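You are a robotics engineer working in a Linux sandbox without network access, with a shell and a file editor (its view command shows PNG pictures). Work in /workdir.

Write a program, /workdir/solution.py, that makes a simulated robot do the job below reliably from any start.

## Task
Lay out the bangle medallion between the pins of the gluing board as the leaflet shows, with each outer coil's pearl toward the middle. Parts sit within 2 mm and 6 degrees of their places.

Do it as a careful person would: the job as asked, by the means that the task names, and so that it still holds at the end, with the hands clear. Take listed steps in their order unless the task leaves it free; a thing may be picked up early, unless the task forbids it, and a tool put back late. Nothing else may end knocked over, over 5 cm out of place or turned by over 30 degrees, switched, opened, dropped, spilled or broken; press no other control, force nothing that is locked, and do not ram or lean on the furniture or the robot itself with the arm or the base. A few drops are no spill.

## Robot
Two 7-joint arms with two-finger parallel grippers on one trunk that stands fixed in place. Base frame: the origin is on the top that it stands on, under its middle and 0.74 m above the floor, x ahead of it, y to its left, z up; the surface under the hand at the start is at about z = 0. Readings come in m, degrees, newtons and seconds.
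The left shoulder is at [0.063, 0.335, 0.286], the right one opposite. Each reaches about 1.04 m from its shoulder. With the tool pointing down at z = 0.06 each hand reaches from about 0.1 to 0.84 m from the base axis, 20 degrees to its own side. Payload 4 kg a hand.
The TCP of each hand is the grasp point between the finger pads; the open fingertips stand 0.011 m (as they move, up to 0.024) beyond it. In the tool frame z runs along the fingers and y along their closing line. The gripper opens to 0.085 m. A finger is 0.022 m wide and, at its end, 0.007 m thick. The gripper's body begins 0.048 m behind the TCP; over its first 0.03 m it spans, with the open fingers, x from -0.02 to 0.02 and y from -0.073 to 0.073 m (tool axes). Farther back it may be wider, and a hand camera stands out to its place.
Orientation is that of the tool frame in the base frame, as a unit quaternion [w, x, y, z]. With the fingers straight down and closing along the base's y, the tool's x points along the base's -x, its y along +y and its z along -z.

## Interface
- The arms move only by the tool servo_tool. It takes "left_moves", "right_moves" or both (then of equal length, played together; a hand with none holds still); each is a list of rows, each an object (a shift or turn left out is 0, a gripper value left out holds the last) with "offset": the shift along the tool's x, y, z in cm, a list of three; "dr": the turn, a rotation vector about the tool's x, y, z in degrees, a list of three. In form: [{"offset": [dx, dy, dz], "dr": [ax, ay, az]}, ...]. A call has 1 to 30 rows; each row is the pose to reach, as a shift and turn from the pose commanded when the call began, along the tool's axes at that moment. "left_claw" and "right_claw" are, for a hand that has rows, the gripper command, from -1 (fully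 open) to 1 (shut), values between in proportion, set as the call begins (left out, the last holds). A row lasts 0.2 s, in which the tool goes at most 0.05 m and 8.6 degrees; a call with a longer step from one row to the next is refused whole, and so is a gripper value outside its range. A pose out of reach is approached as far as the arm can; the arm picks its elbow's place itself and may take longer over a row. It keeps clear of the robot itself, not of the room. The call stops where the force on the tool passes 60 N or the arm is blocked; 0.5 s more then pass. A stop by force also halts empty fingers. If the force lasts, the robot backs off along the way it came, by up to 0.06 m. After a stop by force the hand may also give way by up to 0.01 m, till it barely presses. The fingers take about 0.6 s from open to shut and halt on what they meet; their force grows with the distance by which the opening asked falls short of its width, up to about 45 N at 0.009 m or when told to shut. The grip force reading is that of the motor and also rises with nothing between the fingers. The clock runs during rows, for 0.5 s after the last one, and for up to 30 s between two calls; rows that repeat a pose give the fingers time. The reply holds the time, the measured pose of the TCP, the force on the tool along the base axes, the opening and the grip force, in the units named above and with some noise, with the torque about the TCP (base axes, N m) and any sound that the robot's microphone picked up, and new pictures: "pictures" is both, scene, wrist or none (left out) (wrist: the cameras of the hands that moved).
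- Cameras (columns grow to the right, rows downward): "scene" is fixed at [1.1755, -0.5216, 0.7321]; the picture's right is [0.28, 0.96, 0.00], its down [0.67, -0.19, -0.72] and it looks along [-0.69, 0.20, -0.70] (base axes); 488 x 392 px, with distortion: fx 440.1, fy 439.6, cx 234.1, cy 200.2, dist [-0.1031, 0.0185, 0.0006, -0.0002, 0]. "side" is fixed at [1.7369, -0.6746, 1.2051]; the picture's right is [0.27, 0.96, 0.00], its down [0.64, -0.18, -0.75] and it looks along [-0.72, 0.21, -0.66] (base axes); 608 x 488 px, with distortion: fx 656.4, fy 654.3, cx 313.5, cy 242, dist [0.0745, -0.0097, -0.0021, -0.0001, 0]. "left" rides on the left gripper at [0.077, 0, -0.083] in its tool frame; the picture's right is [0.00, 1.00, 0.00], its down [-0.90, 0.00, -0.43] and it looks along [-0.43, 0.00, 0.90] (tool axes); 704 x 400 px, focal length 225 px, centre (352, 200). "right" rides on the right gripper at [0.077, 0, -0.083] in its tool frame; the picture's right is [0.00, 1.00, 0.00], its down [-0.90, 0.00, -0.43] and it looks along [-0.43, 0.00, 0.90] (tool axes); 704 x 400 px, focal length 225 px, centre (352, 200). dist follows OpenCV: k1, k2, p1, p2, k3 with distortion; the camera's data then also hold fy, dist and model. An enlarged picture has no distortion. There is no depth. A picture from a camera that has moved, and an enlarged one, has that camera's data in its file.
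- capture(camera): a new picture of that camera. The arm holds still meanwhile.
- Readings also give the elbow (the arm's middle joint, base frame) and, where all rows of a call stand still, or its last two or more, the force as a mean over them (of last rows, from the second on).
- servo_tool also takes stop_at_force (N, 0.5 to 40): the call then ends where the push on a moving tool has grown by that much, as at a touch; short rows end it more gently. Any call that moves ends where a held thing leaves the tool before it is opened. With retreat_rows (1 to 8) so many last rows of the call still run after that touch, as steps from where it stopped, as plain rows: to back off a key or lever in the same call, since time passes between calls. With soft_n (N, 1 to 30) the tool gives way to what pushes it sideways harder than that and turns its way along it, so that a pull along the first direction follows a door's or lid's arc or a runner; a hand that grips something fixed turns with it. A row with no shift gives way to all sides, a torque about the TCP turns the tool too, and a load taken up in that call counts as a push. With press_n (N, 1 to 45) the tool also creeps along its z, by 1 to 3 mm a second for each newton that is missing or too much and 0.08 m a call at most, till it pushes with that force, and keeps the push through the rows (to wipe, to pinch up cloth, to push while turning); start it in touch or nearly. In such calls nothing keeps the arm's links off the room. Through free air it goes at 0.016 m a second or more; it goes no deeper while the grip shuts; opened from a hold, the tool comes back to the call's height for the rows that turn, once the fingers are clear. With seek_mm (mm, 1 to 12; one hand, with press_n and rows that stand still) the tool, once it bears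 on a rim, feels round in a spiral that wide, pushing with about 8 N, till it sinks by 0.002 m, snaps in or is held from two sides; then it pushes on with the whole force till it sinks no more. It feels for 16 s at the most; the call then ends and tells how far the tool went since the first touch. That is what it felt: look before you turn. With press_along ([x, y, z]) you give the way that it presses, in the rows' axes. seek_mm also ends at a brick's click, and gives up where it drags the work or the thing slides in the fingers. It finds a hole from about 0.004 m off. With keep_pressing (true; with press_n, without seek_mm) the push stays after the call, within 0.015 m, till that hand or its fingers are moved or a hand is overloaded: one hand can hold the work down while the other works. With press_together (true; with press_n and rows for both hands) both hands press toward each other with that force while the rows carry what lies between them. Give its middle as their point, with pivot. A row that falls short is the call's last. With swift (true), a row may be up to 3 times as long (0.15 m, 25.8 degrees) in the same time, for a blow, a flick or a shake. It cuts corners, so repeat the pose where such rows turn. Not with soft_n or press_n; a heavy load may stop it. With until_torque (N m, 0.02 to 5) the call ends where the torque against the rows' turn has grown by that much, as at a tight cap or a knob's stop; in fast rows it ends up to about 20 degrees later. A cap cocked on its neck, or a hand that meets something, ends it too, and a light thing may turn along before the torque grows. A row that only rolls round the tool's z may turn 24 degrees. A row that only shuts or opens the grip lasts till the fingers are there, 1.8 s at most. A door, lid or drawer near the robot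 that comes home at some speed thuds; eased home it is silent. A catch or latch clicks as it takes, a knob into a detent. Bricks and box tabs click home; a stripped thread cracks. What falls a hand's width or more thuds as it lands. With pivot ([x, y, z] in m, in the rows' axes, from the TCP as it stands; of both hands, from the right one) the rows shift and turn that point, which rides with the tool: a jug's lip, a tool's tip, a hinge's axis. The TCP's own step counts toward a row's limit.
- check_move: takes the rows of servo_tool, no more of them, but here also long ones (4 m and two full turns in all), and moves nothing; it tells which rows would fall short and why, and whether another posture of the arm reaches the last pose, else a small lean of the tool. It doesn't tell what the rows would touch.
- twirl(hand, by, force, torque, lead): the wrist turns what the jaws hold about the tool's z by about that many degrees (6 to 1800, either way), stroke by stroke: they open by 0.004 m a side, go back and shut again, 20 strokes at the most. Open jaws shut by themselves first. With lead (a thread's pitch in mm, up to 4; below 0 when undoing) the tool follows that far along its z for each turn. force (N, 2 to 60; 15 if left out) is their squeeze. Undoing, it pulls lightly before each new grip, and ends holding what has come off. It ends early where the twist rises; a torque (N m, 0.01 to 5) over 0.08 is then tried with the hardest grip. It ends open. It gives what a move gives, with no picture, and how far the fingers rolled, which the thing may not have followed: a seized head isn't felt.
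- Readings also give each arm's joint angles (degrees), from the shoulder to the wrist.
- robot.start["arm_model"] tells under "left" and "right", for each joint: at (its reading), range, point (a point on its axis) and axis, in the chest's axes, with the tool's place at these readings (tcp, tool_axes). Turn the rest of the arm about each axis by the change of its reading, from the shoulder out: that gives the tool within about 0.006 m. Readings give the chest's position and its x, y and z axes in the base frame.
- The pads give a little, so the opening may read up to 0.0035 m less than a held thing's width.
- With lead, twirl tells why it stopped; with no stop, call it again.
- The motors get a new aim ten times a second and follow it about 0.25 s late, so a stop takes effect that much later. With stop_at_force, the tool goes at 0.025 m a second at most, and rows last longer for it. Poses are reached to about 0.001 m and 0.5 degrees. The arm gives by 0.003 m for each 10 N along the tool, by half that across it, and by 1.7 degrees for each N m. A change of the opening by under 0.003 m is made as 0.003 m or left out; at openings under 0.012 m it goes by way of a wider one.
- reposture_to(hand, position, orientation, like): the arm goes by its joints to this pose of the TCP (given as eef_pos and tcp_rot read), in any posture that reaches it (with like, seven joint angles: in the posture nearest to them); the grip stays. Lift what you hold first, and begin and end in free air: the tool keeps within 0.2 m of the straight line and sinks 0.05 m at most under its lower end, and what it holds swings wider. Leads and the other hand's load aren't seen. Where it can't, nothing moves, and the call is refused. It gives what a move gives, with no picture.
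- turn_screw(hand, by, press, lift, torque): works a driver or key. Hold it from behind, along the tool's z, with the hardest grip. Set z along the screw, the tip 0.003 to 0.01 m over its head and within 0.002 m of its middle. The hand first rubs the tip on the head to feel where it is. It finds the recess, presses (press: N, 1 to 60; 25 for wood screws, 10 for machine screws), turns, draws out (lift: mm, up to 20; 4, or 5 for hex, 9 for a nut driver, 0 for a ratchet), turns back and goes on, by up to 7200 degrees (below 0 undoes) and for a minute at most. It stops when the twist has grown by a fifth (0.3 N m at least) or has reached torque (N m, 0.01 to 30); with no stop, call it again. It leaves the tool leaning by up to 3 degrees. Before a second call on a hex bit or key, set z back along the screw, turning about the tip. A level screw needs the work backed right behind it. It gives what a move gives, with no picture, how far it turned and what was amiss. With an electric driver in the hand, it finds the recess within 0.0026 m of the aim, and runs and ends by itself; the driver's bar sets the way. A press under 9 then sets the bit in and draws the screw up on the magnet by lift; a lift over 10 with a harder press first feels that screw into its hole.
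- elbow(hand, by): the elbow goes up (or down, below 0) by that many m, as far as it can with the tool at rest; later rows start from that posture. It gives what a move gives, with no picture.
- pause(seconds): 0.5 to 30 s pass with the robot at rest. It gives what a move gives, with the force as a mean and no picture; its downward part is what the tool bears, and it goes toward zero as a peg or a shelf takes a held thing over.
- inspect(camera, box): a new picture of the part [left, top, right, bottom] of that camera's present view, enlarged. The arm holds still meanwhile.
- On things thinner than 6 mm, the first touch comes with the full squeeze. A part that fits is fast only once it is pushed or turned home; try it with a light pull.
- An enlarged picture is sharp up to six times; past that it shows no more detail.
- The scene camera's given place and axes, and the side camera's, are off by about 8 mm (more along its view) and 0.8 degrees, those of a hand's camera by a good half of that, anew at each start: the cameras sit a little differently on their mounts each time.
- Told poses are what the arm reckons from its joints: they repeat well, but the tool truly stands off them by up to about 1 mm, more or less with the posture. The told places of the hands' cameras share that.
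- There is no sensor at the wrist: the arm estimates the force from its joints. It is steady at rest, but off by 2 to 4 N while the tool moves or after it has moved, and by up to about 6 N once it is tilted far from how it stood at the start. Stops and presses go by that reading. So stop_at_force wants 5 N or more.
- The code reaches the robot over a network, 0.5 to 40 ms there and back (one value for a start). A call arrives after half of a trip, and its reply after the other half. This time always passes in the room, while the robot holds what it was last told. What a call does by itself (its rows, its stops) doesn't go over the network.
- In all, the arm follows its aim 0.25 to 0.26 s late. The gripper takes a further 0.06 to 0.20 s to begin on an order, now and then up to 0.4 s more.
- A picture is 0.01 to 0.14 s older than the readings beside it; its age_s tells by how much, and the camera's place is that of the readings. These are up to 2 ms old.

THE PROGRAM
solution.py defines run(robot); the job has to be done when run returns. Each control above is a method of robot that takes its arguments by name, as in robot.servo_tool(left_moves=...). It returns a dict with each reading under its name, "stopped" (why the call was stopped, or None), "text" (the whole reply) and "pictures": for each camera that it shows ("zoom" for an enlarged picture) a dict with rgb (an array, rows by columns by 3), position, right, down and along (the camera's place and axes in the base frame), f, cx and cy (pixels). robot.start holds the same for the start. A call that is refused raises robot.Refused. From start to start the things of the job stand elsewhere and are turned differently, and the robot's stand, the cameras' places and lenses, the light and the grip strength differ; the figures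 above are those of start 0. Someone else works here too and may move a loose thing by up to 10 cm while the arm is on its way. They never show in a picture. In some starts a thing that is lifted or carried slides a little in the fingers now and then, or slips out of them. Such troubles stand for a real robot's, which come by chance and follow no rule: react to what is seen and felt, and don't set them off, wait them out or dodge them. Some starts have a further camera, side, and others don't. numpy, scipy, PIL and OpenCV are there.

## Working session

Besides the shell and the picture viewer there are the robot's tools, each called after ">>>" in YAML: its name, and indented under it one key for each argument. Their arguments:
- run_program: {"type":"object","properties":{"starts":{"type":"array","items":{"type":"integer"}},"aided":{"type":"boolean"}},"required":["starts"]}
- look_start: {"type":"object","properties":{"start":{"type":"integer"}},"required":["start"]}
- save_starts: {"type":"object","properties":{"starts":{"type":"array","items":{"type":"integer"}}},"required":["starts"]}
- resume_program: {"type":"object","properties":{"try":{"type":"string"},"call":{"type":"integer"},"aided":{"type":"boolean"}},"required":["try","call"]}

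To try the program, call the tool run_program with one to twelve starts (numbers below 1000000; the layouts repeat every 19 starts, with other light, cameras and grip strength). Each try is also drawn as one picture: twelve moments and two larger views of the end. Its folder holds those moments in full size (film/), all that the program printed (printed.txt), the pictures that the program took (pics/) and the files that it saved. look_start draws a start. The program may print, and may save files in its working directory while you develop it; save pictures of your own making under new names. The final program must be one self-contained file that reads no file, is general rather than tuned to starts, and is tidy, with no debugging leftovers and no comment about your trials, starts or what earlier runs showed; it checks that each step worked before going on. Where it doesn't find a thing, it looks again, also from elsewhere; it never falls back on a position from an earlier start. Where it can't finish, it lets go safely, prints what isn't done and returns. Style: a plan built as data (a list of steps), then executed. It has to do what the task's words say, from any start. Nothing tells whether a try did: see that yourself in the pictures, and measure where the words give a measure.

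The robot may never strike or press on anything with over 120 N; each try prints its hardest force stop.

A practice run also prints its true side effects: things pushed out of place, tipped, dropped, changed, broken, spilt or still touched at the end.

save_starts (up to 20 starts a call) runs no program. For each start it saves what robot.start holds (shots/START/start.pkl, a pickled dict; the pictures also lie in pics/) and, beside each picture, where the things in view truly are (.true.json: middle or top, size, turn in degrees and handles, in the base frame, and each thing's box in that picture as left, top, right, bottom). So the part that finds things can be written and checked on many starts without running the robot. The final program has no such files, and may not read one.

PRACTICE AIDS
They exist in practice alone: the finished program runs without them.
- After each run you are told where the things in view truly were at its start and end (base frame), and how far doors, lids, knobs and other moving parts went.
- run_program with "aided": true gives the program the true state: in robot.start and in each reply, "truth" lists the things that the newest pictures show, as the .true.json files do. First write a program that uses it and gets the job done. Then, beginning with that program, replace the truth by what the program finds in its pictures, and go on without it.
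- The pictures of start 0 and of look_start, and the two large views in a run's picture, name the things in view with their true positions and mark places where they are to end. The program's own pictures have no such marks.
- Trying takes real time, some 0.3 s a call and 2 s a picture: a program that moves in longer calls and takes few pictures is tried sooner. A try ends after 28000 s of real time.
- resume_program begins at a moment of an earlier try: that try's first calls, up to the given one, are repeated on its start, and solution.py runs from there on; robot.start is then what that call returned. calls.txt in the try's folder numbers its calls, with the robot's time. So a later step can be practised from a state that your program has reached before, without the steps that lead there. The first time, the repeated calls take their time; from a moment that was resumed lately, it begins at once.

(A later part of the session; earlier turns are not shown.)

```bash
cd /workdir; wc -l src/*.py; cat src/00_head.py src/10_geometry.py src/20_view.py
```

```text
   18 src/00_head.py
   79 src/10_geometry.py
   85 src/20_view.py
   84 src/30_fit.py
   86 src/40_board.py
  173 src/45_parts.py
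  147 src/50_arm.py
  113 src/60_ground.py
   32 src/70_plan.py
  505 src/80_job.py
 1322 total
"""Lay out the bangle medallion between the pins of the gluing board.

Lengths are in mm and angles in degrees. Poses are 4 x 4 matrices in the base frame.
One arm does the job, guided by the camera on its hand: it finds the board, calibrates
the camera on it, surveys the table and then works through PLAN, part by part.
"""
from dataclasses import dataclass

import cv2
import numpy as np
from scipy import ndimage, optimize
from scipy.spatial.transform import Rotation


class Setback(Exception):
    """An attempt went wrong in a way that another attempt may put right."""


# ---------------------------------------------------------------- geometry

X, Y, Z = np.eye(3)
inverse = np.linalg.inv


def pose(position=(0, 0, 0), turn=(0, 0, 0)):
    """Poses from positions and rotation vectors; leading axes broadcast."""
    position, turn = np.broadcast_arrays(np.asarray(position, float), np.asarray(turn, float))
    result = np.zeros(position.shape[:-1] + (4, 4))
    rotation = Rotation.from_rotvec(np.radians(turn).reshape(-1, 3)).as_matrix()
    result[..., :3, :3] = rotation.reshape(position.shape + (3,))
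    result[..., :3, 3] = position
    result[..., 3, 3] = 1
    return result


def about(axis, angle):
    return pose(turn=np.multiply.outer(angle, axis))


def level(position, yaw=0.0):
    return pose(position, np.multiply.outer(yaw, Z))


def raised(frame, height):
    return pose(np.multiply.outer(height, Z)) @ frame


def origin(frame):
    return frame[..., :3, 3]


def turn_of(frame):
    return Rotation.from_matrix(frame[..., :3, :3]).as_rotvec(degrees=True)


def yaw_of(frame):
    return bearing(frame[..., :2, 0])


def lean_of(frame):
    return np.degrees(np.arccos(np.clip(np.abs(frame[..., 2, 2]), 0, 1)))


def apply(frame, points):
    return np.asarray(points, float) @ np.swapaxes(frame[..., :3, :3], -1, -2) + frame[..., None, :3, 3]


def bearing(vector):
    return np.degrees(np.arctan2(vector[..., 1], vector[..., 0]))


def toward(angle):
    angle = np.radians(angle)
    return np.stack([np.cos(angle), np.sin(angle), 0 * angle], -1)


def wrapped(angle):
    return (angle + 180) % 360 - 180


def length(vector):
    return np.linalg.norm(vector, axis=-1)


def unit(vector):
    return vector / length(vector)[..., None]


def apart(first, second):
    """Level distance between two poses."""
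    return length(origin(first)[..., :2] - origin(second)[..., :2])


def lattice(*axes):
    return np.stack(np.meshgrid(*axes, indexing="ij"), -1).reshape(-1, len(axes)).astype(float)


# ---------------------------------------------------------------- pictures

# A tone is a weighted sum of the logarithms of red, green and blue.
BRIGHT = (1 / 3, 1 / 3, 1 / 3)
WARM = (1, 0, -1)
PINK = (1, -2, 1)
GREEN = (-1, 1, 0)
RED = (1, -1, 0)
BROWN = (2 / 3, -1 / 3, -4 / 3)


class View:
    """A picture with its camera: mount is its true pose in its told one, cast its colour cast."""

    def __init__(self, picture, mount=np.eye(4), cast=0.0):
        self.rgb = np.ascontiguousarray(picture["rgb"], np.uint8)
        axes = np.array([picture["right"], picture["down"], picture["along"]], float).T
        self.told = pose(1000 * np.array(picture["position"]), Rotation.from_matrix(axes).as_rotvec(degrees=True))
        self.mount = mount
        self.focal = np.array([picture["f"], picture.get("fy", picture["f"])])
        self.middle = np.array([picture["cx"], picture["cy"]])
        self.distortion = picture.get("dist", (0, 0))[:2]
        self.logs = cv2.GaussianBlur(np.log(self.rgb + np.float32(10)), (0, 0), 0.7) - np.float32(cast)

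    @property
    def camera(self):
        return self.told @ self.mount

    def pixels(self, points):
        seen = apply(inverse(self.camera), points)
        flat = seen[..., :2] / np.maximum(seen[..., 2:], 1e-3)
        square = np.minimum((flat ** 2).sum(-1, keepdims=True), 1.5)
        flat = flat * (1 + self.distortion[0] * square + self.distortion[1] * square ** 2)
        return np.clip(flat * self.focal + self.middle, -1e4, 1e4)

    def rays(self, pixels):
        return unit(np.column_stack([(pixels - self.middle) / self.focal, np.ones(len(pixels))]) @ self.camera[:3, :3].T)

    def grain(self, point):
        """What one pixel measures at that point."""
        return max((point - origin(self.camera)) @ self.camera[:3, 2], 20.0) / self.focal[0]

    def colours(self, points, blur=0.0):
        """Log colours at an array of points of shape (rows, columns, 3); NaN outside the picture."""
        logs = cv2.GaussianBlur(self.logs, (0, 0), blur) if blur > 0.7 else self.logs
        where = self.pixels(points).astype(np.float32)
        return cv2.remap(logs, where, None, cv2.INTER_LINEAR, borderValue=(np.nan,) * 3)


class Chart:
    """A view redrawn as a square map of the xy plane of a frame."""

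    def __init__(self, view, frame, half, step):
        self.frame, self.step, self.count = frame, step, int(half / step)
        ticks = np.arange(-self.count, self.count + 1) * step
        self.points = apply(frame, lattice(ticks, ticks, [0])).reshape(len(ticks), len(ticks), 3)
        logs = view.colours(self.points, 0.4 * step / view.grain(origin(frame)))
        self.seen = np.isfinite(logs).all(-1)
        fill = np.median(logs[self.seen], 0) if self.seen.any() else 0
        self.logs = np.where(self.seen[..., None], logs, fill).astype(np.float32)

    def tone(self, weights):
        return self.logs @ np.float32(weights)

    def band(self, image, inner, outer):
        """The mean of the image over a ring about each cell."""
        reach = int(outer / self.step) + 1
        radius = np.hypot(*np.ogrid[-reach:reach + 1, -reach:reach + 1]) * self.step
        kernel = np.clip(np.minimum(radius - inner if inner else np.inf, outer - radius) / self.step + 0.5, 0, 1)
        return cv2.filter2D(np.float32(image), -1, np.float32(kernel / kernel.sum()))

    def peaks(self, score, spacing, least):
        """The cells of the local maxima of a score, best first."""
        top = ndimage.maximum_filter(score, 2 * int(spacing / self.step) + 1)
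        cells = np.argwhere((score == top) & (score > least) & self.seen)
        return cells[np.argsort(-score[tuple(cells.T)])]

    def read(self, image, cells):
        cells = np.clip(np.rint(cells).astype(int), 0, 2 * self.count)
        return image[cells[..., 0], cells[..., 1]]

    def frame_at(self, cell, yaw=0.0):
        return self.frame @ level(np.append((np.asarray(cell) - self.count) * self.step, 0), yaw)
```

```bash
cd /workdir; cat src/30_fit.py src/40_board.py src/45_parts.py
```

```text
# ---------------------------------------------------------------- fitting outlines to pictures

@dataclass
class Curve:
    """A dark line (side 0), or a border whose tone is higher inside (1) or outside (-1); with no tone, any border."""
    points: np.ndarray
    tangents: np.ndarray
    tone: tuple = BRIGHT
    contrast: float = 0.08
    side: int = 0
    swell: float = 0.0          # the border of a tube or ball lies this far out from the points
    ground: tuple = (-9, 9)     # the warmth allowed on both sides of it
    blur: float = 0.0           # for a border with broad, even ground on both sides


@dataclass
class Fit:
    frame: np.ndarray
    share: float                # of the curves' points in view, those that the pictures bear out
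    count: int


def circle(radius, count, centre=(0, 0, 0), **traits):
    angles = np.arange(count) * 360 / count
    return Curve(centre + radius * toward(angles), toward(angles + 90), **traits)


def trace(view, curve, frame, reach):
    """Seek a curve within reach of where the frame puts it.

    Gives a row for each point found: the point, the normal of the plane of sight in which it
    was found and that plane's distance from the base origin; also how many points were in view.
    """
    eye = origin(view.camera)
    points, tangents = apply(frame, curve.points), curve.tangents @ frame[:3, :3].T
    outward = unit(np.cross(tangents, eye - points))
    step = max(view.grain(origin(frame)) / 2, 0.05)
    flank = max(int(round(max(1.5 * curve.blur, 0.3 if curve.side else 0.55) / step)), 3 if curve.side else 5)
    span = int(reach / step) + 2
    offsets = np.arange(-span - flank, span + flank + 1) * step + curve.swell
    colours = view.colours(points[:, None] + offsets[:, None] * outward[:, None])
    if curve.blur:
        colours = ndimage.gaussian_filter1d(colours, curve.blur / step, axis=1, mode="nearest")
    inner, middle, outer = colours[:, :-2 * flank], colours[:, flank:-flank], colours[:, 2 * flank:]
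    if curve.tone is None:
        strength = shape = length(inner - outer)
    elif curve.side:
        strength = shape = curve.side * (inner - outer) @ curve.tone
    else:
        strength = np.minimum((inner - middle) @ curve.tone, (outer - middle) @ curve.tone)
        shape = ((inner + outer) / 2 - middle) @ curve.tone
    allowed = (colours @ WARM > curve.ground[0]) & (colours @ WARM < curve.ground[1])
    strength = np.where(allowed[:, :-2 * flank] & allowed[:, 2 * flank:], strength, 0)
    nearness = 1 - 0.4 * np.abs(np.arange(-span, span + 1)) / span
    best = np.clip(np.argmax(np.nan_to_num(strength) * nearness, 1), 1, 2 * span - 1)
    rows = np.arange(len(points))
    before, at, after = (shape[rows, best + k] for k in (-1, 0, 1))
    nudge = np.clip(0.5 * (before - after) / np.minimum(before - 2 * at + after, -1e-6), -2, 2)
    found = (strength[rows, best] > curve.contrast) & np.isfinite(nudge)
    spots = points + (offsets[best + flank] + step * nudge)[:, None] * outward
    normals = unit(np.cross(tangents, eye - spots))
    table = np.column_stack([curve.points, normals, normals @ eye - curve.swell])
    return table[found], int(np.isfinite(middle[:, span, 0]).sum())


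def fit(views, curves, guess, slack, reaches):
    """Refine a pose on the views. slack tells how far the guess may be off: level, up, lean, yaw."""
    stiffness = np.diag(np.array(slack, float)[[0, 0, 1, 2, 2, 3]] ** -2)
    frame = guess
    for reach in reaches:
        traces = [trace(view, curve, frame, reach) for view in views for curve in curves]
        local, normals, distances = np.split(np.vstack([table for table, _ in traces]), [3, 6], 1)
        for _ in range(6):
            points = apply(frame, local)
            misses = (normals * points).sum(1) - distances[:, 0]
            slopes = np.hstack([normals, np.radians(np.cross(points - origin(frame), normals))])
            weighted = slopes.T * 6 / (1 + (4 * misses / reach) ** 2)
            drift = np.append(origin(frame) - origin(guess), turn_of(frame @ inverse(guess)))
            change = -np.linalg.solve(weighted @ slopes + stiffness, weighted @ misses + stiffness @ drift)
            frame = pose(origin(frame) + change[:3], change[3:]) @ pose(-origin(frame)) @ frame
    count = int((np.abs(misses) < 0.45 * reaches[-1]).sum())
    return Fit(frame, count / max(sum(seen for _, seen in traces), 1), count)


# ---------------------------------------------------------------- the board

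# The board's frame lies in the middle of its top, with x toward the post.
BOARD_HEIGHT = 18.0
BOARD_HALF = np.array([130.0, 80.0])
CREAM = np.array([0.12, 0.05, -0.17])    # its log colour, less the brightness
SLOT_ANGLES = np.arange(8) * 45.0
SLOTS = 49.1 * toward(SLOT_ANGLES)
POST = np.array([88.93, 0, 0])
NEST = np.array([-85.6, 0, 0])
THICK_PINS = 38.5 * toward(SLOT_ANGLES + 22.5)
THIN_PINS = np.vstack([63.95 * toward(SLOT_ANGLES + 9.75), 63.95 * toward(SLOT_ANGLES - 9.75),
                       NEST + 21.45 * toward(np.array([70, 110, 180, 250, 290.0]))])
# Rows of x, y, radius and height.
PINS = np.array([(*pin[:2], *size) for pins, size in (
    (THICK_PINS, (4.2, 10.5)), (THICK_PINS, (3.2, 13)), (THIN_PINS, (1.6, 5.5)), ([POST], (16, 5.5))) for pin in pins])
PRINTED_CIRCLES = [(np.zeros(3), 33.4), (POST, 23.9), (NEST, 19.9), *((slot, 14.9) for slot in SLOTS)]


def board_curves(view, board, taken):
    """The printed circles and the post's foot but for the seats taken, and the edges seen against the table."""
    def free(centre):
        return all(apart(pose(centre), seat) > 5 for seat in taken)

    curves = [circle(radius, int(2.2 * radius), centre, contrast=0.06, ground=(0.12, 0.58))
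              for centre, radius in PRINTED_CIRCLES if free(centre)]
    eye = origin(inverse(board) @ view.camera)
    if free(POST):
        facing = bearing(eye - POST) + np.linspace(-80, 80, 24)
        curves.append(Curve(POST + 16 * toward(facing), toward(facing + 90), BROWN, 0.2, 1, blur=0.4))
    for quarter in range(4):
        outward, along = toward(90.0 * quarter), toward(90.0 * quarter + 90)
        distance, half = np.roll(BOARD_HALF, quarter)
        if eye @ outward < distance - 5:
            points = distance * outward + np.outer(np.arange(8 - half, half - 7, 4), along)
            curves.append(Curve(points, np.tile(along, (len(points), 1)), WARM, 0.08, 1, -0.35, (-0.3, 0.58), 0.8))
    return curves


def likeness(samples, pattern):
    samples = samples - samples.mean(-1, keepdims=True)
    return samples @ unit(pattern - pattern.mean()) / (length(samples) + 1e-3)


def spot_board(view, around, half, step):
    """How well the best place for the board matches the view (1 at best), and that rough pose."""
    chart = Chart(view, level([*around[:2], BOARD_HEIGHT]), half, step)
    spots = lattice(np.arange(-146, 147, 4), np.arange(-94, 95, 4), [0])
    inside = (np.abs(spots[:, :2]) < BOARD_HALF).all(1)
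    brown = (length(spots - POST) < 16) | (length(spots[:, None] - THICK_PINS).min(1) < 4.5)
    warm, bright, dusky = chart.tone(WARM), chart.tone(BRIGHT), chart.tone(BROWN)
    yaws = np.arange(0, 360, step)
    offsets = apply(about(Z, yaws), spots - POST)[..., :2] / step
    best = (0.0, chart.frame)
    for cell in chart.peaks(chart.band(dusky, 0, 13) - chart.band(dusky, 21, 30), 15, 0.2)[:20]:
        scores = (likeness(chart.read(warm, cell + offsets), inside + 1.5 * brown)
                  - likeness(chart.read(bright, cell + offsets[:, inside]), 1.0 * brown[inside])) / 2
        if scores.max() > best[0]:
            best = (scores.max(), chart.frame_at(cell, yaws[scores.argmax()]) @ pose(-POST))
    return best


def refit_board(view, guess, taken=()):
    """The board's pose in a view, from a guess that may be off by a finger's width."""
    curves, shifts = board_curves(view, guess, taken), lattice([-8, 0, 8], [-8, 0, 8], [0])
    return max((fit([view], curves, start, (10, 8, 1.5, 5), (5, 3, 2, 1.2, 0.8)) for start in guess @ pose(shifts)),
               key=lambda found: found.count)


def solve_mount(sightings):
    """The camera's mount and the board's pose that best agree with pairs of (told camera, board in camera)."""
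    marks = lattice([-60, 60], [-40, 40], [0])
    first = sightings[0][0] @ sightings[0][1]

    def unpack(values):
        return pose(values[:3], values[3:6]), level(values[6:9], values[9])

    def misses(values):
        mount, board = unpack(values)
        seen = [apply(told @ mount @ board_seen, marks) - apply(board, marks) for told, board_seen in sightings]
        return np.concatenate([np.ravel(seen), values[:3] / 8, values[3:6], [values[8] - BOARD_HEIGHT]])

    answer = optimize.least_squares(misses, [0] * 6 + [*origin(first), yaw_of(first)], loss="soft_l1")
    return unpack(answer.x)


# ---------------------------------------------------------------- the parts

# A part's frame lies in the middle of its foot; a coil's x points to its pearl.
# The groove between a coil's turns: its radius at every 6 degrees.
GROOVE = np.array([
    937, 962, 990, 1012, 1019, 1033, 1059, 1078, 1087, 1096, 1105, 1119, 1127, 1130, 1132, 1132, 1141, 1145, 1135,
    1131, 1132, 1131, 1123, 1114, 1107, 1094, 1084, 1075, 1066, 1061, 1054, 1044, 1036, 1037, 1039, 1038, 1040,
    1046, 1060, 1075, 1075, 1068, 1070, 1074, 1080, 1084, 1084, 1080, 1078, 1082, 1092, 1098, 1087, 1084, 1088,
    1103, 1116, 1118, 1126, 1137, 1153, 1181, 1192, 1204, 1219, 1234, 1240, 1246, 1258, 1269, 1287, 1285, 1291,
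    1302, 1307, 1308, 1318, 1325, 1324, 1315, 1311, 1312, 1315, 1304, 1294, 1289, 1279, 1273, 1278, 1262, 1255,
    1248, 1250, 1242, 1238, 1240, 1246, 1259, 1260, 1258, 1258, 1263, 1268, 1267, 1261, 1262, 1261, 1263, 1260,
    1257, 1254, 1249, 1256, 1268, 1269, 1271, 1285, 1299, 1317, 1324, 1344, 1368, 1385, 1423]) / 100
GROOVE_ANGLES = -86.6 + 6.0 * np.arange(len(GROOVE))
GROOVE_HEIGHT = 9.8
GROOVE_POINTS = GROOVE[:, None] * toward(GROOVE_ANGLES) + GROOVE_HEIGHT * Z
# Ways in which a fallen coil may lie on other things.
TUMBLES = np.array([pose(height * Z) for height in (5, 10)] + [
    pose((2 + lean / 4) * Z, lean * toward(float(way))) for lean in (12, 24, 36, 48) for way in range(0, 360, 720 // lean)])
BANGLE_BORE = 30.5
REST_HEIGHT = 16.0
STAND_HEIGHT = 12.0


@dataclass(frozen=True, eq=False)
class Mark:
    """How a part shows from above: a ring whose tone is higher than in the rings beside it."""
    tone: tuple
    ring: tuple
    beside: tuple       # the last of these lies outside the part
    contrast: float
    warm: tuple         # the range of the ring's own colour
    pink: tuple
    height: float


@dataclass(frozen=True, eq=False)
class Kind:
    name: str
    body: tuple         # pairs of radius and height
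    levels: tuple       # the heights at which it may lie, likeliest first
    mark: Mark
    curves: list
    width: float        # between the pads
    waist: float        # the height at which the pads take it
    bite: float         # how far inside the pads' edges that point should lie
    lowest: float       # how low the fingertips may go
    squeeze: float = 3.0
    share: float = 0.3  # of its curves, what has to be seen
    reaches: tuple = (3, 1.5, 0.8, 0.6)
    ball: bool = False

    @property
    def radius(self):
        return self.body[0][0]


@dataclass(eq=False)
class Part:
    kind: Kind
    frame: np.ndarray
    traced: bool = False    # whether its place is known from more than a survey


def tube(radius, height, girth, tone, contrast):
    return [circle(radius, 90, height * Z, tone=tone, contrast=contrast, side=side, swell=side * girth)
            for side in (1, -1)]


def ball(radius, height, tone, contrast):
    return [circle(0, 72, height * Z, tone=tone, contrast=contrast, side=1, swell=radius)]


CENTRE = Kind(
    "centre piece", ((33.5, 1.2), (15, 11)), (0, BOARD_HEIGHT),
    Mark(PINK, (19, 31), ((0, 13), (36, 42)), 0.3, (0, 0.5), (0.55, 1.2), 1),
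    [circle(33.15, 120, 0.6 * Z, tone=PINK, contrast=0.2, side=1, swell=0.4)],
    width=29.5, waist=8, bite=4.5, lowest=2.5)
COIL = Kind(
    "coil", ((15, 10),), (0, BOARD_HEIGHT),
    Mark(BROWN, (9, 14), ((19, 25),), 0.2, (0.4, 1.1), (-0.5, -0.1), 7),
    [Curve(GROOVE_POINTS, unit(np.gradient(GROOVE_POINTS, axis=0)))],
    width=29.5, waist=9, bite=4, lowest=1, share=0.72, reaches=(0.8, 0.6, 0.5))
BANGLE = Kind(
    "bangle", ((33.5, 3),), (REST_HEIGHT, 0, BOARD_HEIGHT + 10),
    Mark(GREEN, (30.5, 33.5), ((26, 29), (35, 38)), 0.1, (-1.5, 0.4), (-4, -0.15), 1.5),
    tube(31.95, 1.5, 1.25, GREEN, 0.25),
    width=66.8, waist=1.5, bite=3.3, lowest=-4, share=0.45, reaches=(3, 1.6, 1.2))
PEARL = Kind(
    "pearl", ((4.5, 9),), (STAND_HEIGHT,),
    Mark(BROWN, (6, 11), ((0, 3), (17, 22)), 0.3, (0.3, 1.1), (-0.1, 0.3), 2),
    ball(4.45, 4.5, None, 0.15),
    width=8.8, waist=4.5, bite=1.8, lowest=2.5, squeeze=2, reaches=(2, 1, 0.6), ball=True)
RING = Kind(
    "hanging ring", ((24, 7),), (0, BOARD_HEIGHT),
    Mark(WARM, (17.5, 23.5), ((10, 15), (26, 31)), 0.3, (1, 2.5), (-0.9, 0.3), 3.5),
    tube(20.5, 3.5, 3.5, WARM, 0.2),
    width=48, waist=3.5, bite=2.5, lowest=0.8)
POMPOM = Kind(
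    "pompom", ((22, 40),), (0, BOARD_HEIGHT),
    Mark(RED, (0, 19), ((27, 35),), 0.8, (1, 3), (1, 3), 17),
    ball(21.5, 15.5, RED, 0.3),
    width=38.5, waist=17, bite=8, lowest=5, squeeze=3.5, reaches=(6, 5, 5), ball=True)


def spot(view, kind, around, half, step=1.0):
    """Where the view shows the kind's mark near a level frame: pairs of (score, frame), best first."""
    mark = kind.mark
    chart = Chart(view, raised(around, mark.height), half, step)
    tone = chart.tone(mark.tone)
    score = chart.band(tone, *mark.ring) - np.max([chart.band(tone, *ring) for ring in mark.beside], 0)
    colours, whole = chart.band(chart.logs, *mark.ring), chart.band(chart.seen, *mark.ring)
    spokes = toward(np.arange(48) * 7.5)[:, :2] / step
    found = []
    for cell in chart.peaks(score, 12, mark.contrast):
        warm, pink = colours[tuple(cell)] @ WARM, colours[tuple(cell)] @ PINK
        if whole[tuple(cell)] > 0.8 and mark.warm[0] < warm < mark.warm[1] and mark.pink[0] < pink < mark.pink[1]:
            ring, outside = (chart.read(tone, cell + np.multiply.outer(np.linspace(*radii, 5), spokes)).mean(0)
                             for radii in (mark.ring, mark.beside[-1]))
            weakest = (ring - outside).reshape(8, -1).mean(1).min()
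            found.append(((score[tuple(cell)] + 2 * weakest) / 3, raised(chart.frame_at(cell), -mark.height)))
    return sorted(found, key=lambda pair: -pair[0])


def align_groove(view, guess, doubt):
    """The coil's pose near the guess at which its groove lies on the darkest lines."""
    chart = Chart(view, guess @ pose(GROOVE_HEIGHT * Z), 15 + doubt, 0.25)
    bright = chart.tone(BRIGHT)
    lines = np.clip(cv2.GaussianBlur(bright, (0, 0), 3) - cv2.GaussianBlur(bright, (0, 0), 0.7), -0.2, 0.2)
    reach, best = int(15 / chart.step), (-np.inf, guess)
    for yaw in range(0, 360, 8):
        pattern = np.zeros((2 * reach + 1,) * 2, np.float32)
        pattern[tuple(np.rint(apply(about(Z, yaw), GROOVE_POINTS)[:, :2] / chart.step).astype(int).T + reach)] = 1
        _, score, _, (column, row) = cv2.minMaxLoc(cv2.matchTemplate(lines, pattern, cv2.TM_CCORR))
        if score > best[0]:
            best = (score, chart.frame_at((row + reach, column + reach), yaw) @ pose(-GROOVE_HEIGHT * Z))
    return best[1]


def groove_turn(view, frame):
    """How far a coil is turned from the frame, told by the ends and the bends of its groove."""
    def bends(unwound):
        blurs = [ndimage.gaussian_filter(unwound, (1, width), mode=("wrap", "nearest")) for width in (1.5, 6)]
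        lines = np.clip(blurs[0] - blurs[1], -0.25, 0.25)
        return np.fft.rfft(lines - ndimage.gaussian_filter1d(lines, 7, axis=0, mode="wrap"), axis=0)

    radii, angles = np.arange(7, 16, 0.1), np.arange(GROOVE_ANGLES[0] - 3, GROOVE_ANGLES[-1] + 4).astype(int)
    pattern = np.zeros((360, len(radii)))
    np.add.at(pattern, angles % 360, -0.6 * np.exp(-5 * (radii - np.interp(angles, GROOVE_ANGLES, GROOVE)[:, None]) ** 2))
    points = apply(frame, toward(np.arange(360.0))[:, None] * radii[:, None] + GROOVE_HEIGHT * Z)
    seen = np.nan_to_num(view.colours(points) @ BRIGHT)
    return wrapped(np.fft.irfft((bends(seen) * bends(pattern).conj()).sum(1), 1440).argmax() / 4)


def locate(view, kind, guess, doubt=4.0):
    """The part's pose within the doubt of the guess, or None if the view doesn't show it there."""
    def refine(start, lean):
        return fit([view], kind.curves, start, (3, 0.1 if kind.ball else 3, lean, 0.01), kind.reaches)

    if kind is COIL:
        starts = [align_groove(view, guess, doubt)]
    else:
        ticks = np.linspace(-doubt, doubt, 2 * round(doubt / kind.reaches[0] / 1.5) + 1) * (doubt > 0.75 * kind.reaches[0])
        starts = guess @ pose(lattice(ticks, ticks, [0]))
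    lean = 0.01 if kind.ball else 8
    found = max((refine(start, lean) for start in starts), key=lambda one: one.count)
    plain = refine(pose(origin(found.frame - guess)) @ guess @ about(Z, yaw_of(inverse(guess) @ found.frame)), 0.01)
    if plain.count > 0.9 * found.count:
        found, lean = plain, 0.01
    for _ in range(3 if kind is COIL else 0):
        found = refine(found.frame @ about(Z, groove_turn(view, found.frame)), lean)
    return found if found.share > kind.share and found.count > 15 else None
```

```bash
cd /workdir; cat src/50_arm.py src/60_ground.py src/70_plan.py
```

```text
# ---------------------------------------------------------------- the arm

WIDEST = 85.0
PAD_HALF = 11.0
LENS = np.array([77.0, 0, -83])      # the camera's place in the tool frame
WRIST = np.array([0, 0, -309.5])
WRIST_RANGE = (251.0, 722.0)         # from the shoulder
TWIST_RANGE = (30.0, 322.0)          # heading less the arm's bearing; the last joint's stops lie outside it
PICTURE = np.array([704, 400])
LOOK_HEIGHT = 330.0                  # above all that stands on the table


def tool_pose(position, heading, tilt=0.0):
    """Fingers down and the camera looking toward the heading; a tilt above 0 swings the fingers that way."""
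    return level(position, heading) @ about(Y, 180 - np.asarray(tilt, float))


def heading_of(tool):
    return bearing(tool[..., :2, 1]) - 90


def fingertip(opening):
    """How far the fingertips stand beyond the TCP; they swing on links 57 mm long."""
    return np.sqrt(57.15 ** 2 - (opening / 2 - 5.3) ** 2) - 32.4


class Arm:
    def __init__(self, robot, side):
        self.robot, self.side, self.reply = robot, side, robot.start
        shoulder = np.array(robot.start["arm_model"][side]["point"][1])
        self.shoulder = 1000 * (shoulder + robot.start["chest position"])
        self.mount, self.cast = np.eye(4), 0.0
        self.aim = self.tool    # the commanded pose, drawn a little toward the measured one after each move

    def reading(self, name):
        return np.array(self.reply[f"{self.side}_{name}"], float)

    @property
    def tool(self):
        turn = Rotation.from_quat(np.roll(self.reading("tcp_rot"), -1)).as_rotvec(degrees=True)
        return pose(1000 * self.reading("eef_pos"), turn)

    @property
    def opening(self):
        return 1000 * float(self.reading("opening"))

    @property
    def holds(self):
        return self.reading("gripper_force") > 3

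    def wrist_of(self, tool):
        return origin(tool @ pose(WRIST)) - self.shoulder

    def twist_of(self, tool):
        return (heading_of(tool) - bearing(self.wrist_of(tool))) % 360

    def spans(self, tool):
        wrist = self.wrist_of(tool)
        return (length(wrist) > WRIST_RANGE[0]) & (length(wrist) < WRIST_RANGE[1]) & (length(wrist[..., :2]) > 200)

    def strain(self, tool):
        """How awkward the poses are for the arm; infinite for those out of its reach."""
        twist, stretch = self.twist_of(tool), length(self.wrist_of(tool))
        cost = (((twist - 180) / 110) ** 6 + (lean_of(tool) / 12) ** 2
                + np.maximum(WRIST_RANGE[0] + 37 - stretch, 0) / 6 + np.maximum(stretch - WRIST_RANGE[1] + 30, 0) / 6)
        return np.where(self.spans(tool) & (twist > TWIST_RANGE[0]) & (twist < TWIST_RANGE[1]), cost, np.inf)

    def path(self, start, goal, pace):
        """Poses in a line from start to goal, turning the way round that the last joint allows."""
        swing = self.twist_of(goal) - self.twist_of(start) + wrapped(
            bearing(self.wrist_of(goal)) - bearing(self.wrist_of(start)))
        leans = [inverse(level(origin(end), heading_of(end))) @ end for end in (start, goal)]
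        shift, bend = origin(goal - start), turn_of(inverse(leans[0]) @ leans[1])
        count = int(max(length(shift) / pace, (abs(swing) + length(bend)) / 8)) + 1
        share = np.arange(1, count + 1) / count
        return (level(origin(start) + np.outer(share, shift), heading_of(start) + share * swing)
                @ leans[0] @ pose(turn=np.outer(share, bend)))

    def rows(self, poses):
        steps = inverse(self.aim) @ poses
        return {f"{self.side}_moves": [{"offset": (offset / 10).tolist(), "dr": turn.tolist()}
                                       for offset, turn in zip(origin(steps), turn_of(steps))]}

    def follow(self, poses, opening=None, **options):
        """Run through the poses; False if something stopped the arm."""
        if opening is not None:
            options[f"{self.side}_claw"] = float(np.clip(1 - 2 * opening / WIDEST, -1, 1))
        for part in np.array_split(poses, len(poses) // 24 + 1):
            self.reply = self.robot.servo_tool(**self.rows(part), **options)
            error = inverse(part[-1]) @ self.tool
            if self.reply["stopped"] or length(origin(error)) > 6:
                self.aim = self.tool
                return False
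            self.aim = part[-1] @ pose(0.35 * origin(error), 0.35 * turn_of(error))
        return True

    def move(self, goal, pace=40.0, **options):
        if not self.follow(self.path(self.aim, goal, pace), **options):
            raise Setback(f"the arm stopped short ({self.reply['stopped'] or 'out of reach'})")

    def lift(self, height):
        if origin(self.tool)[2] < height - 2:
            self.move(raised(self.tool, height - origin(self.tool)[2]), pace=15)

    def park(self):
        self.lift(LOOK_HEIGHT)
        out = (origin(self.tool) - self.shoulder) * [1, 1, 0]
        self.move(pose(290 * unit(out) - out) @ self.tool)

    def lower(self, goal):
        """Go gently to a pose below; False if the hand met something on the way."""
        if origin(self.tool - goal)[2] > 20:
            self.move(raised(goal, 16), pace=15)
        if self.follow(self.path(self.aim, goal, 4), stop_at_force=7):
            self.settle(goal)
        return length(origin(self.tool - goal)) < 2

    def settle(self, goal):
        """Work off the small error that a move leaves, as long as nothing pushes back; whether the tool is near."""
        for _ in range(6):
            error = origin(self.tool - goal)
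            if (length(error[:2]) < 0.45 and abs(error[2]) < 0.7) or length(self.reading("wrist_force")) > 7:
                break
            self.move(goal)
        return apart(self.tool, goal) < 0.8

    def set_opening(self, opening):
        self.follow(np.array([self.aim] * 4), opening)

    def look(self, centre=None, radius=0.0):
        """A picture, enlarged to show a ball about the centre if one is given."""
        if centre is None:
            return View(self.robot.capture(camera=self.side)["pictures"][self.side], self.mount, self.cast)
        camera = self.tool @ pose(LENS) @ about(Y, -25.5) @ about(Z, 90) @ self.mount
        seen = origin(inverse(camera) @ pose(centre))
        scale = 224.6 / max(seen[2], 20)
        half = PICTURE / 2 / np.clip(PICTURE[1] / 2 / (scale * radius), 1, 6)
        middle = np.clip(PICTURE / 2 + scale * seen[:2], half, PICTURE - half)
        box = [int(round(edge)) for edge in (*(middle - half), *(middle + half))]
        return View(self.robot.inspect(camera=self.side, box=box)["pictures"]["zoom"], self.mount, self.cast)

    def viewpoint(self, target, distance, heading, tilt=0.0, ahead=0.0):
        """The tool pose whose camera has the target at that distance, that many degrees ahead of the fingers' way."""
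        sight = origin(about(Y, -np.asarray(ahead, float)) @ pose(np.multiply.outer(distance, Z)))
        return tool_pose(target, heading, tilt) @ pose(-LENS - sight)


# ---------------------------------------------------------------- obstacles

LEAFLET_SIZE = (193.0, 420.0, 265.0)    # depth, width and height as it stands
LEAFLET_PRINT = 400.0                   # the width of what is printed on it
LEAFLET_SLOPE = np.tan(np.radians(60))
WORK_HALF = 450.0                       # parts are sought this far from the board


class Relief:
    """A height map of what stands about a centre, each thing widened by a margin."""
    HALF = 650

    def __init__(self, centre, margin):
        self.corner, self.margin = np.asarray(centre)[:2] - self.HALF, margin
        self.heights = np.zeros((2 * self.HALF, 2 * self.HALF), np.float32)

    def add(self, frame, reach, height):
        """Raise the map to height(x, y), a function of the frame's coordinates, within reach of its origin."""
        middle = origin(frame)[:2] - self.corner
        low, high = (np.clip(middle + sign * (reach + self.margin + 2), 0, 2 * self.HALF).astype(int) for sign in (-1, 1))
        local = apply(inverse(level(origin(frame), yaw_of(frame))),
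                      lattice(np.arange(low[0], high[0]), np.arange(low[1], high[1]), [0]) + [*self.corner, 0])
        window = self.heights[low[0]:high[0], low[1]:high[1]]
        np.maximum(window, height(local[:, 0], local[:, 1]).reshape(window.shape), out=window)

    def add_post(self, frame, radius, height):
        self.add(frame, radius, lambda x, y: (np.hypot(x, y) < radius + self.margin) * (origin(frame)[2] + height))

    def add_block(self, frame, half, height):
        self.add(frame, np.hypot(*half), lambda x, y: (origin(frame)[2] + height) * (
            (np.abs(x) < half[0] + self.margin) & (np.abs(y) < half[1] + self.margin)))

    def add_leaflet(self, front, doubt):
        depth, width, height = LEAFLET_SIZE
        ahead, reach = 2 + 5 * self.margin, width / 2 + (3 + doubt / 2) * self.margin
        self.add(front, np.hypot(depth + ahead, reach), lambda x, y: np.clip(
            (ahead - x) * LEAFLET_SLOPE, 0, height + ahead) * ((x > -depth - ahead) & (np.abs(y) < reach)))

    def gap(self, frames, points):
        """For each frame, the least height of its points over the map."""
        placed = apply(frames, points)
        cells = np.clip(np.rint(placed[..., :2] - self.corner).astype(int), 0, 2 * self.HALF - 1)
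        return (placed[..., 2] - self.heights[cells[..., 0], cells[..., 1]]).min(-1)


def box_skin(spacing, *spans):
    points = lattice(*(np.linspace(low, high, int((high - low) / spacing) + 2) for low, high in spans))
    return points[((points == points.min(0)) | (points == points.max(0))).any(1)]


HAND_BODY = np.vstack([
    box_skin(22, (30, 100), (-20, 20), (-118, -77)), box_skin(22, (30, 78), (-50, 50), (-165, -130)),
    box_skin(22, (-60, -30), (-25, 25), (-130, -80)),
    *(45 * toward(np.arange(0, 360, 30.0)) + depth * Z for depth in range(-340, -70, 22))])


def hand_skin(closed, opened):
    """Points on the hand, in the tool frame, that cover its fingers from one opening to the other."""
    tip, pad = fingertip(closed), (-PAD_HALF, PAD_HALF)
    finger = np.vstack([box_skin(3, pad, (closed / 2, opened / 2 + 7), (tip - 7, tip)),
                        box_skin(5, pad, (closed / 2, opened / 2 + 7), (-20, tip - 10)),
                        box_skin(4, (-8, 8), (opened / 2 + 10, opened / 2 + 13.5), (-20, tip - 7)),
                        box_skin(14, (-14, 14), (closed / 2, opened / 2 + 24), (-40, -20)),
                        box_skin(20, (-20, 20), (closed / 2, opened / 2 + 33), (-60, -40)),
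                        box_skin(20, (-20, 20), (0, min(opened / 2 + 43, 73)), (-100, -60))])
    return np.vstack([finger, finger * [1, -1, 1], HAND_BODY])


def stereo_points(first, second):
    """The places of the features that two views share."""
    finder = cv2.SIFT_create(contrastThreshold=0.02)
    features = [finder.detectAndCompute(cv2.cvtColor(view.rgb, cv2.COLOR_RGB2GRAY), None) for view in (first, second)]
    if min(len(keys) for keys, _ in features) < 2:
        return np.zeros((0, 3))
    pairs = np.array([(*features[0][0][best.queryIdx].pt, *features[1][0][best.trainIdx].pt)
                      for best, other in cv2.BFMatcher().knnMatch(features[0][1], features[1][1], 2)
                      if best.distance < 0.8 * other.distance]).reshape(-1, 4)
    rays, other_rays, base = first.rays(pairs[:, :2]), second.rays(pairs[:, 2:]), origin(second.camera - first.camera)
    normals = np.cross(rays, other_rays)
    ranges = (np.cross(base, other_rays) * normals).sum(1) / (length(normals) ** 2 + 1e-12)
    agree = np.abs((unit(np.cross(base, rays)) * other_rays).sum(1)) < 0.005
    return (origin(first.camera) + ranges[:, None] * rays)[agree & (ranges > 100) & (ranges < 800)]


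def find_leaflet(points):
    """The frame of the middle of the leaning sheet's foot, x pointing out of it, and its doubt sideways; or None."""
    points = points[(points[:, 2] > 25) & (points[:, 2] < LEAFLET_SIZE[2])]
    if len(points) < 25:
        return None
    yaws = np.arange(0, 360, 0.5)
    fronts = toward(yaws) @ points.T + points[:, 2] / LEAFLET_SLOPE
    support = np.array([(np.abs(row - row[:, None]) < 5).sum(1) for row in fronts])
    best, example = np.unravel_index(support.argmax(), support.shape)
    on_sheet = np.abs(fronts[best] - fronts[best, example]) < 7
    along = points[on_sheet] @ toward(yaws[best] + 90)
    along = along[np.abs(along - np.median(along)) < 0.75 * LEAFLET_SIZE[1]]
    if len(along) < 25:
        return None
    middle = [np.median(fronts[best, on_sheet]), (along.max() + along.min()) / 2, 0]
    return about(Z, yaws[best]) @ pose(middle), max(LEAFLET_PRINT - np.ptp(along), 0) / 2


def find_rest(view, bangle):
    """The frame of the dark bar under a bangle, x along it; None if it lies on none."""
    frames = lattice(np.arange(-90, 90, 2), np.arange(-20, 21, 2))
    frames = level([*origin(bangle)[:2], 0], frames[:, 0]) @ pose(np.outer(frames[:, 1], Y))
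    left, bar, right = (
        np.nan_to_num(view.colours(apply(frames, lattice(np.arange(-39, 40, 6), across, [7]))) @ BRIGHT,
                      nan=5).mean(1) for across in ((27, 30, 36), (-23, -20, 0, 20, 23), (-27, -30, -36)))
    contrast = (left + right) / 2 - bar - np.abs(left - right) / 4
    return frames[contrast.argmax()] if contrast.max() > 0.35 else None


# ---------------------------------------------------------------- the plan

@dataclass(frozen=True, eq=False)
class Step:
    name: str
    kind: Kind
    seat: np.ndarray    # in the board's frame
    play: float = 1.3       # how far off the seat it may be left
    keyed: bool = False     # whether its turn matters
    covered: bool = False   # whether later parts hide it


DISC = CENTRE.body[0][1]
BANGLE_ROOM = 0.4       # the coils go this far outward, so that the bangles pass them freely
PLAN = [
    Step("centre piece", CENTRE, pose(), covered=True),
    *(Step(f"coil {n + 1}", COIL, level(SLOTS[n], SLOT_ANGLES[n] + 180) @ pose(-BANGLE_ROOM * X), 1.0, keyed=True)
      for n in range(8)),
    *(Step(f"bangle {n + 1}", BANGLE, pose((DISC + 3 * n) * Z), covered=n < 2) for n in range(3)),
    Step("pearl", PEARL, pose(DISC * Z)),
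    Step("hanging ring", RING, pose(POST)),
    Step("pompom", POMPOM, pose(NEST)),
]
TOLERANCE = (1.8, 5.0)   # what is still taken as right once the work is done
ATTEMPTS = 7
CARRY_HEIGHT = 48.0     # of the fingertips or of the foot of what they hold
APPROACHES = ((13.0, 0), (5.0, 10))    # the opening beyond the part's width as the fingers come, and its cost
RELEASE_ROOM = 4.0      # the same as they go
LONGEST_DROP = 20.0
MARGINS = (0.6, 2.0, 5.0)   # the room about the fingers: needed, good and ample
```

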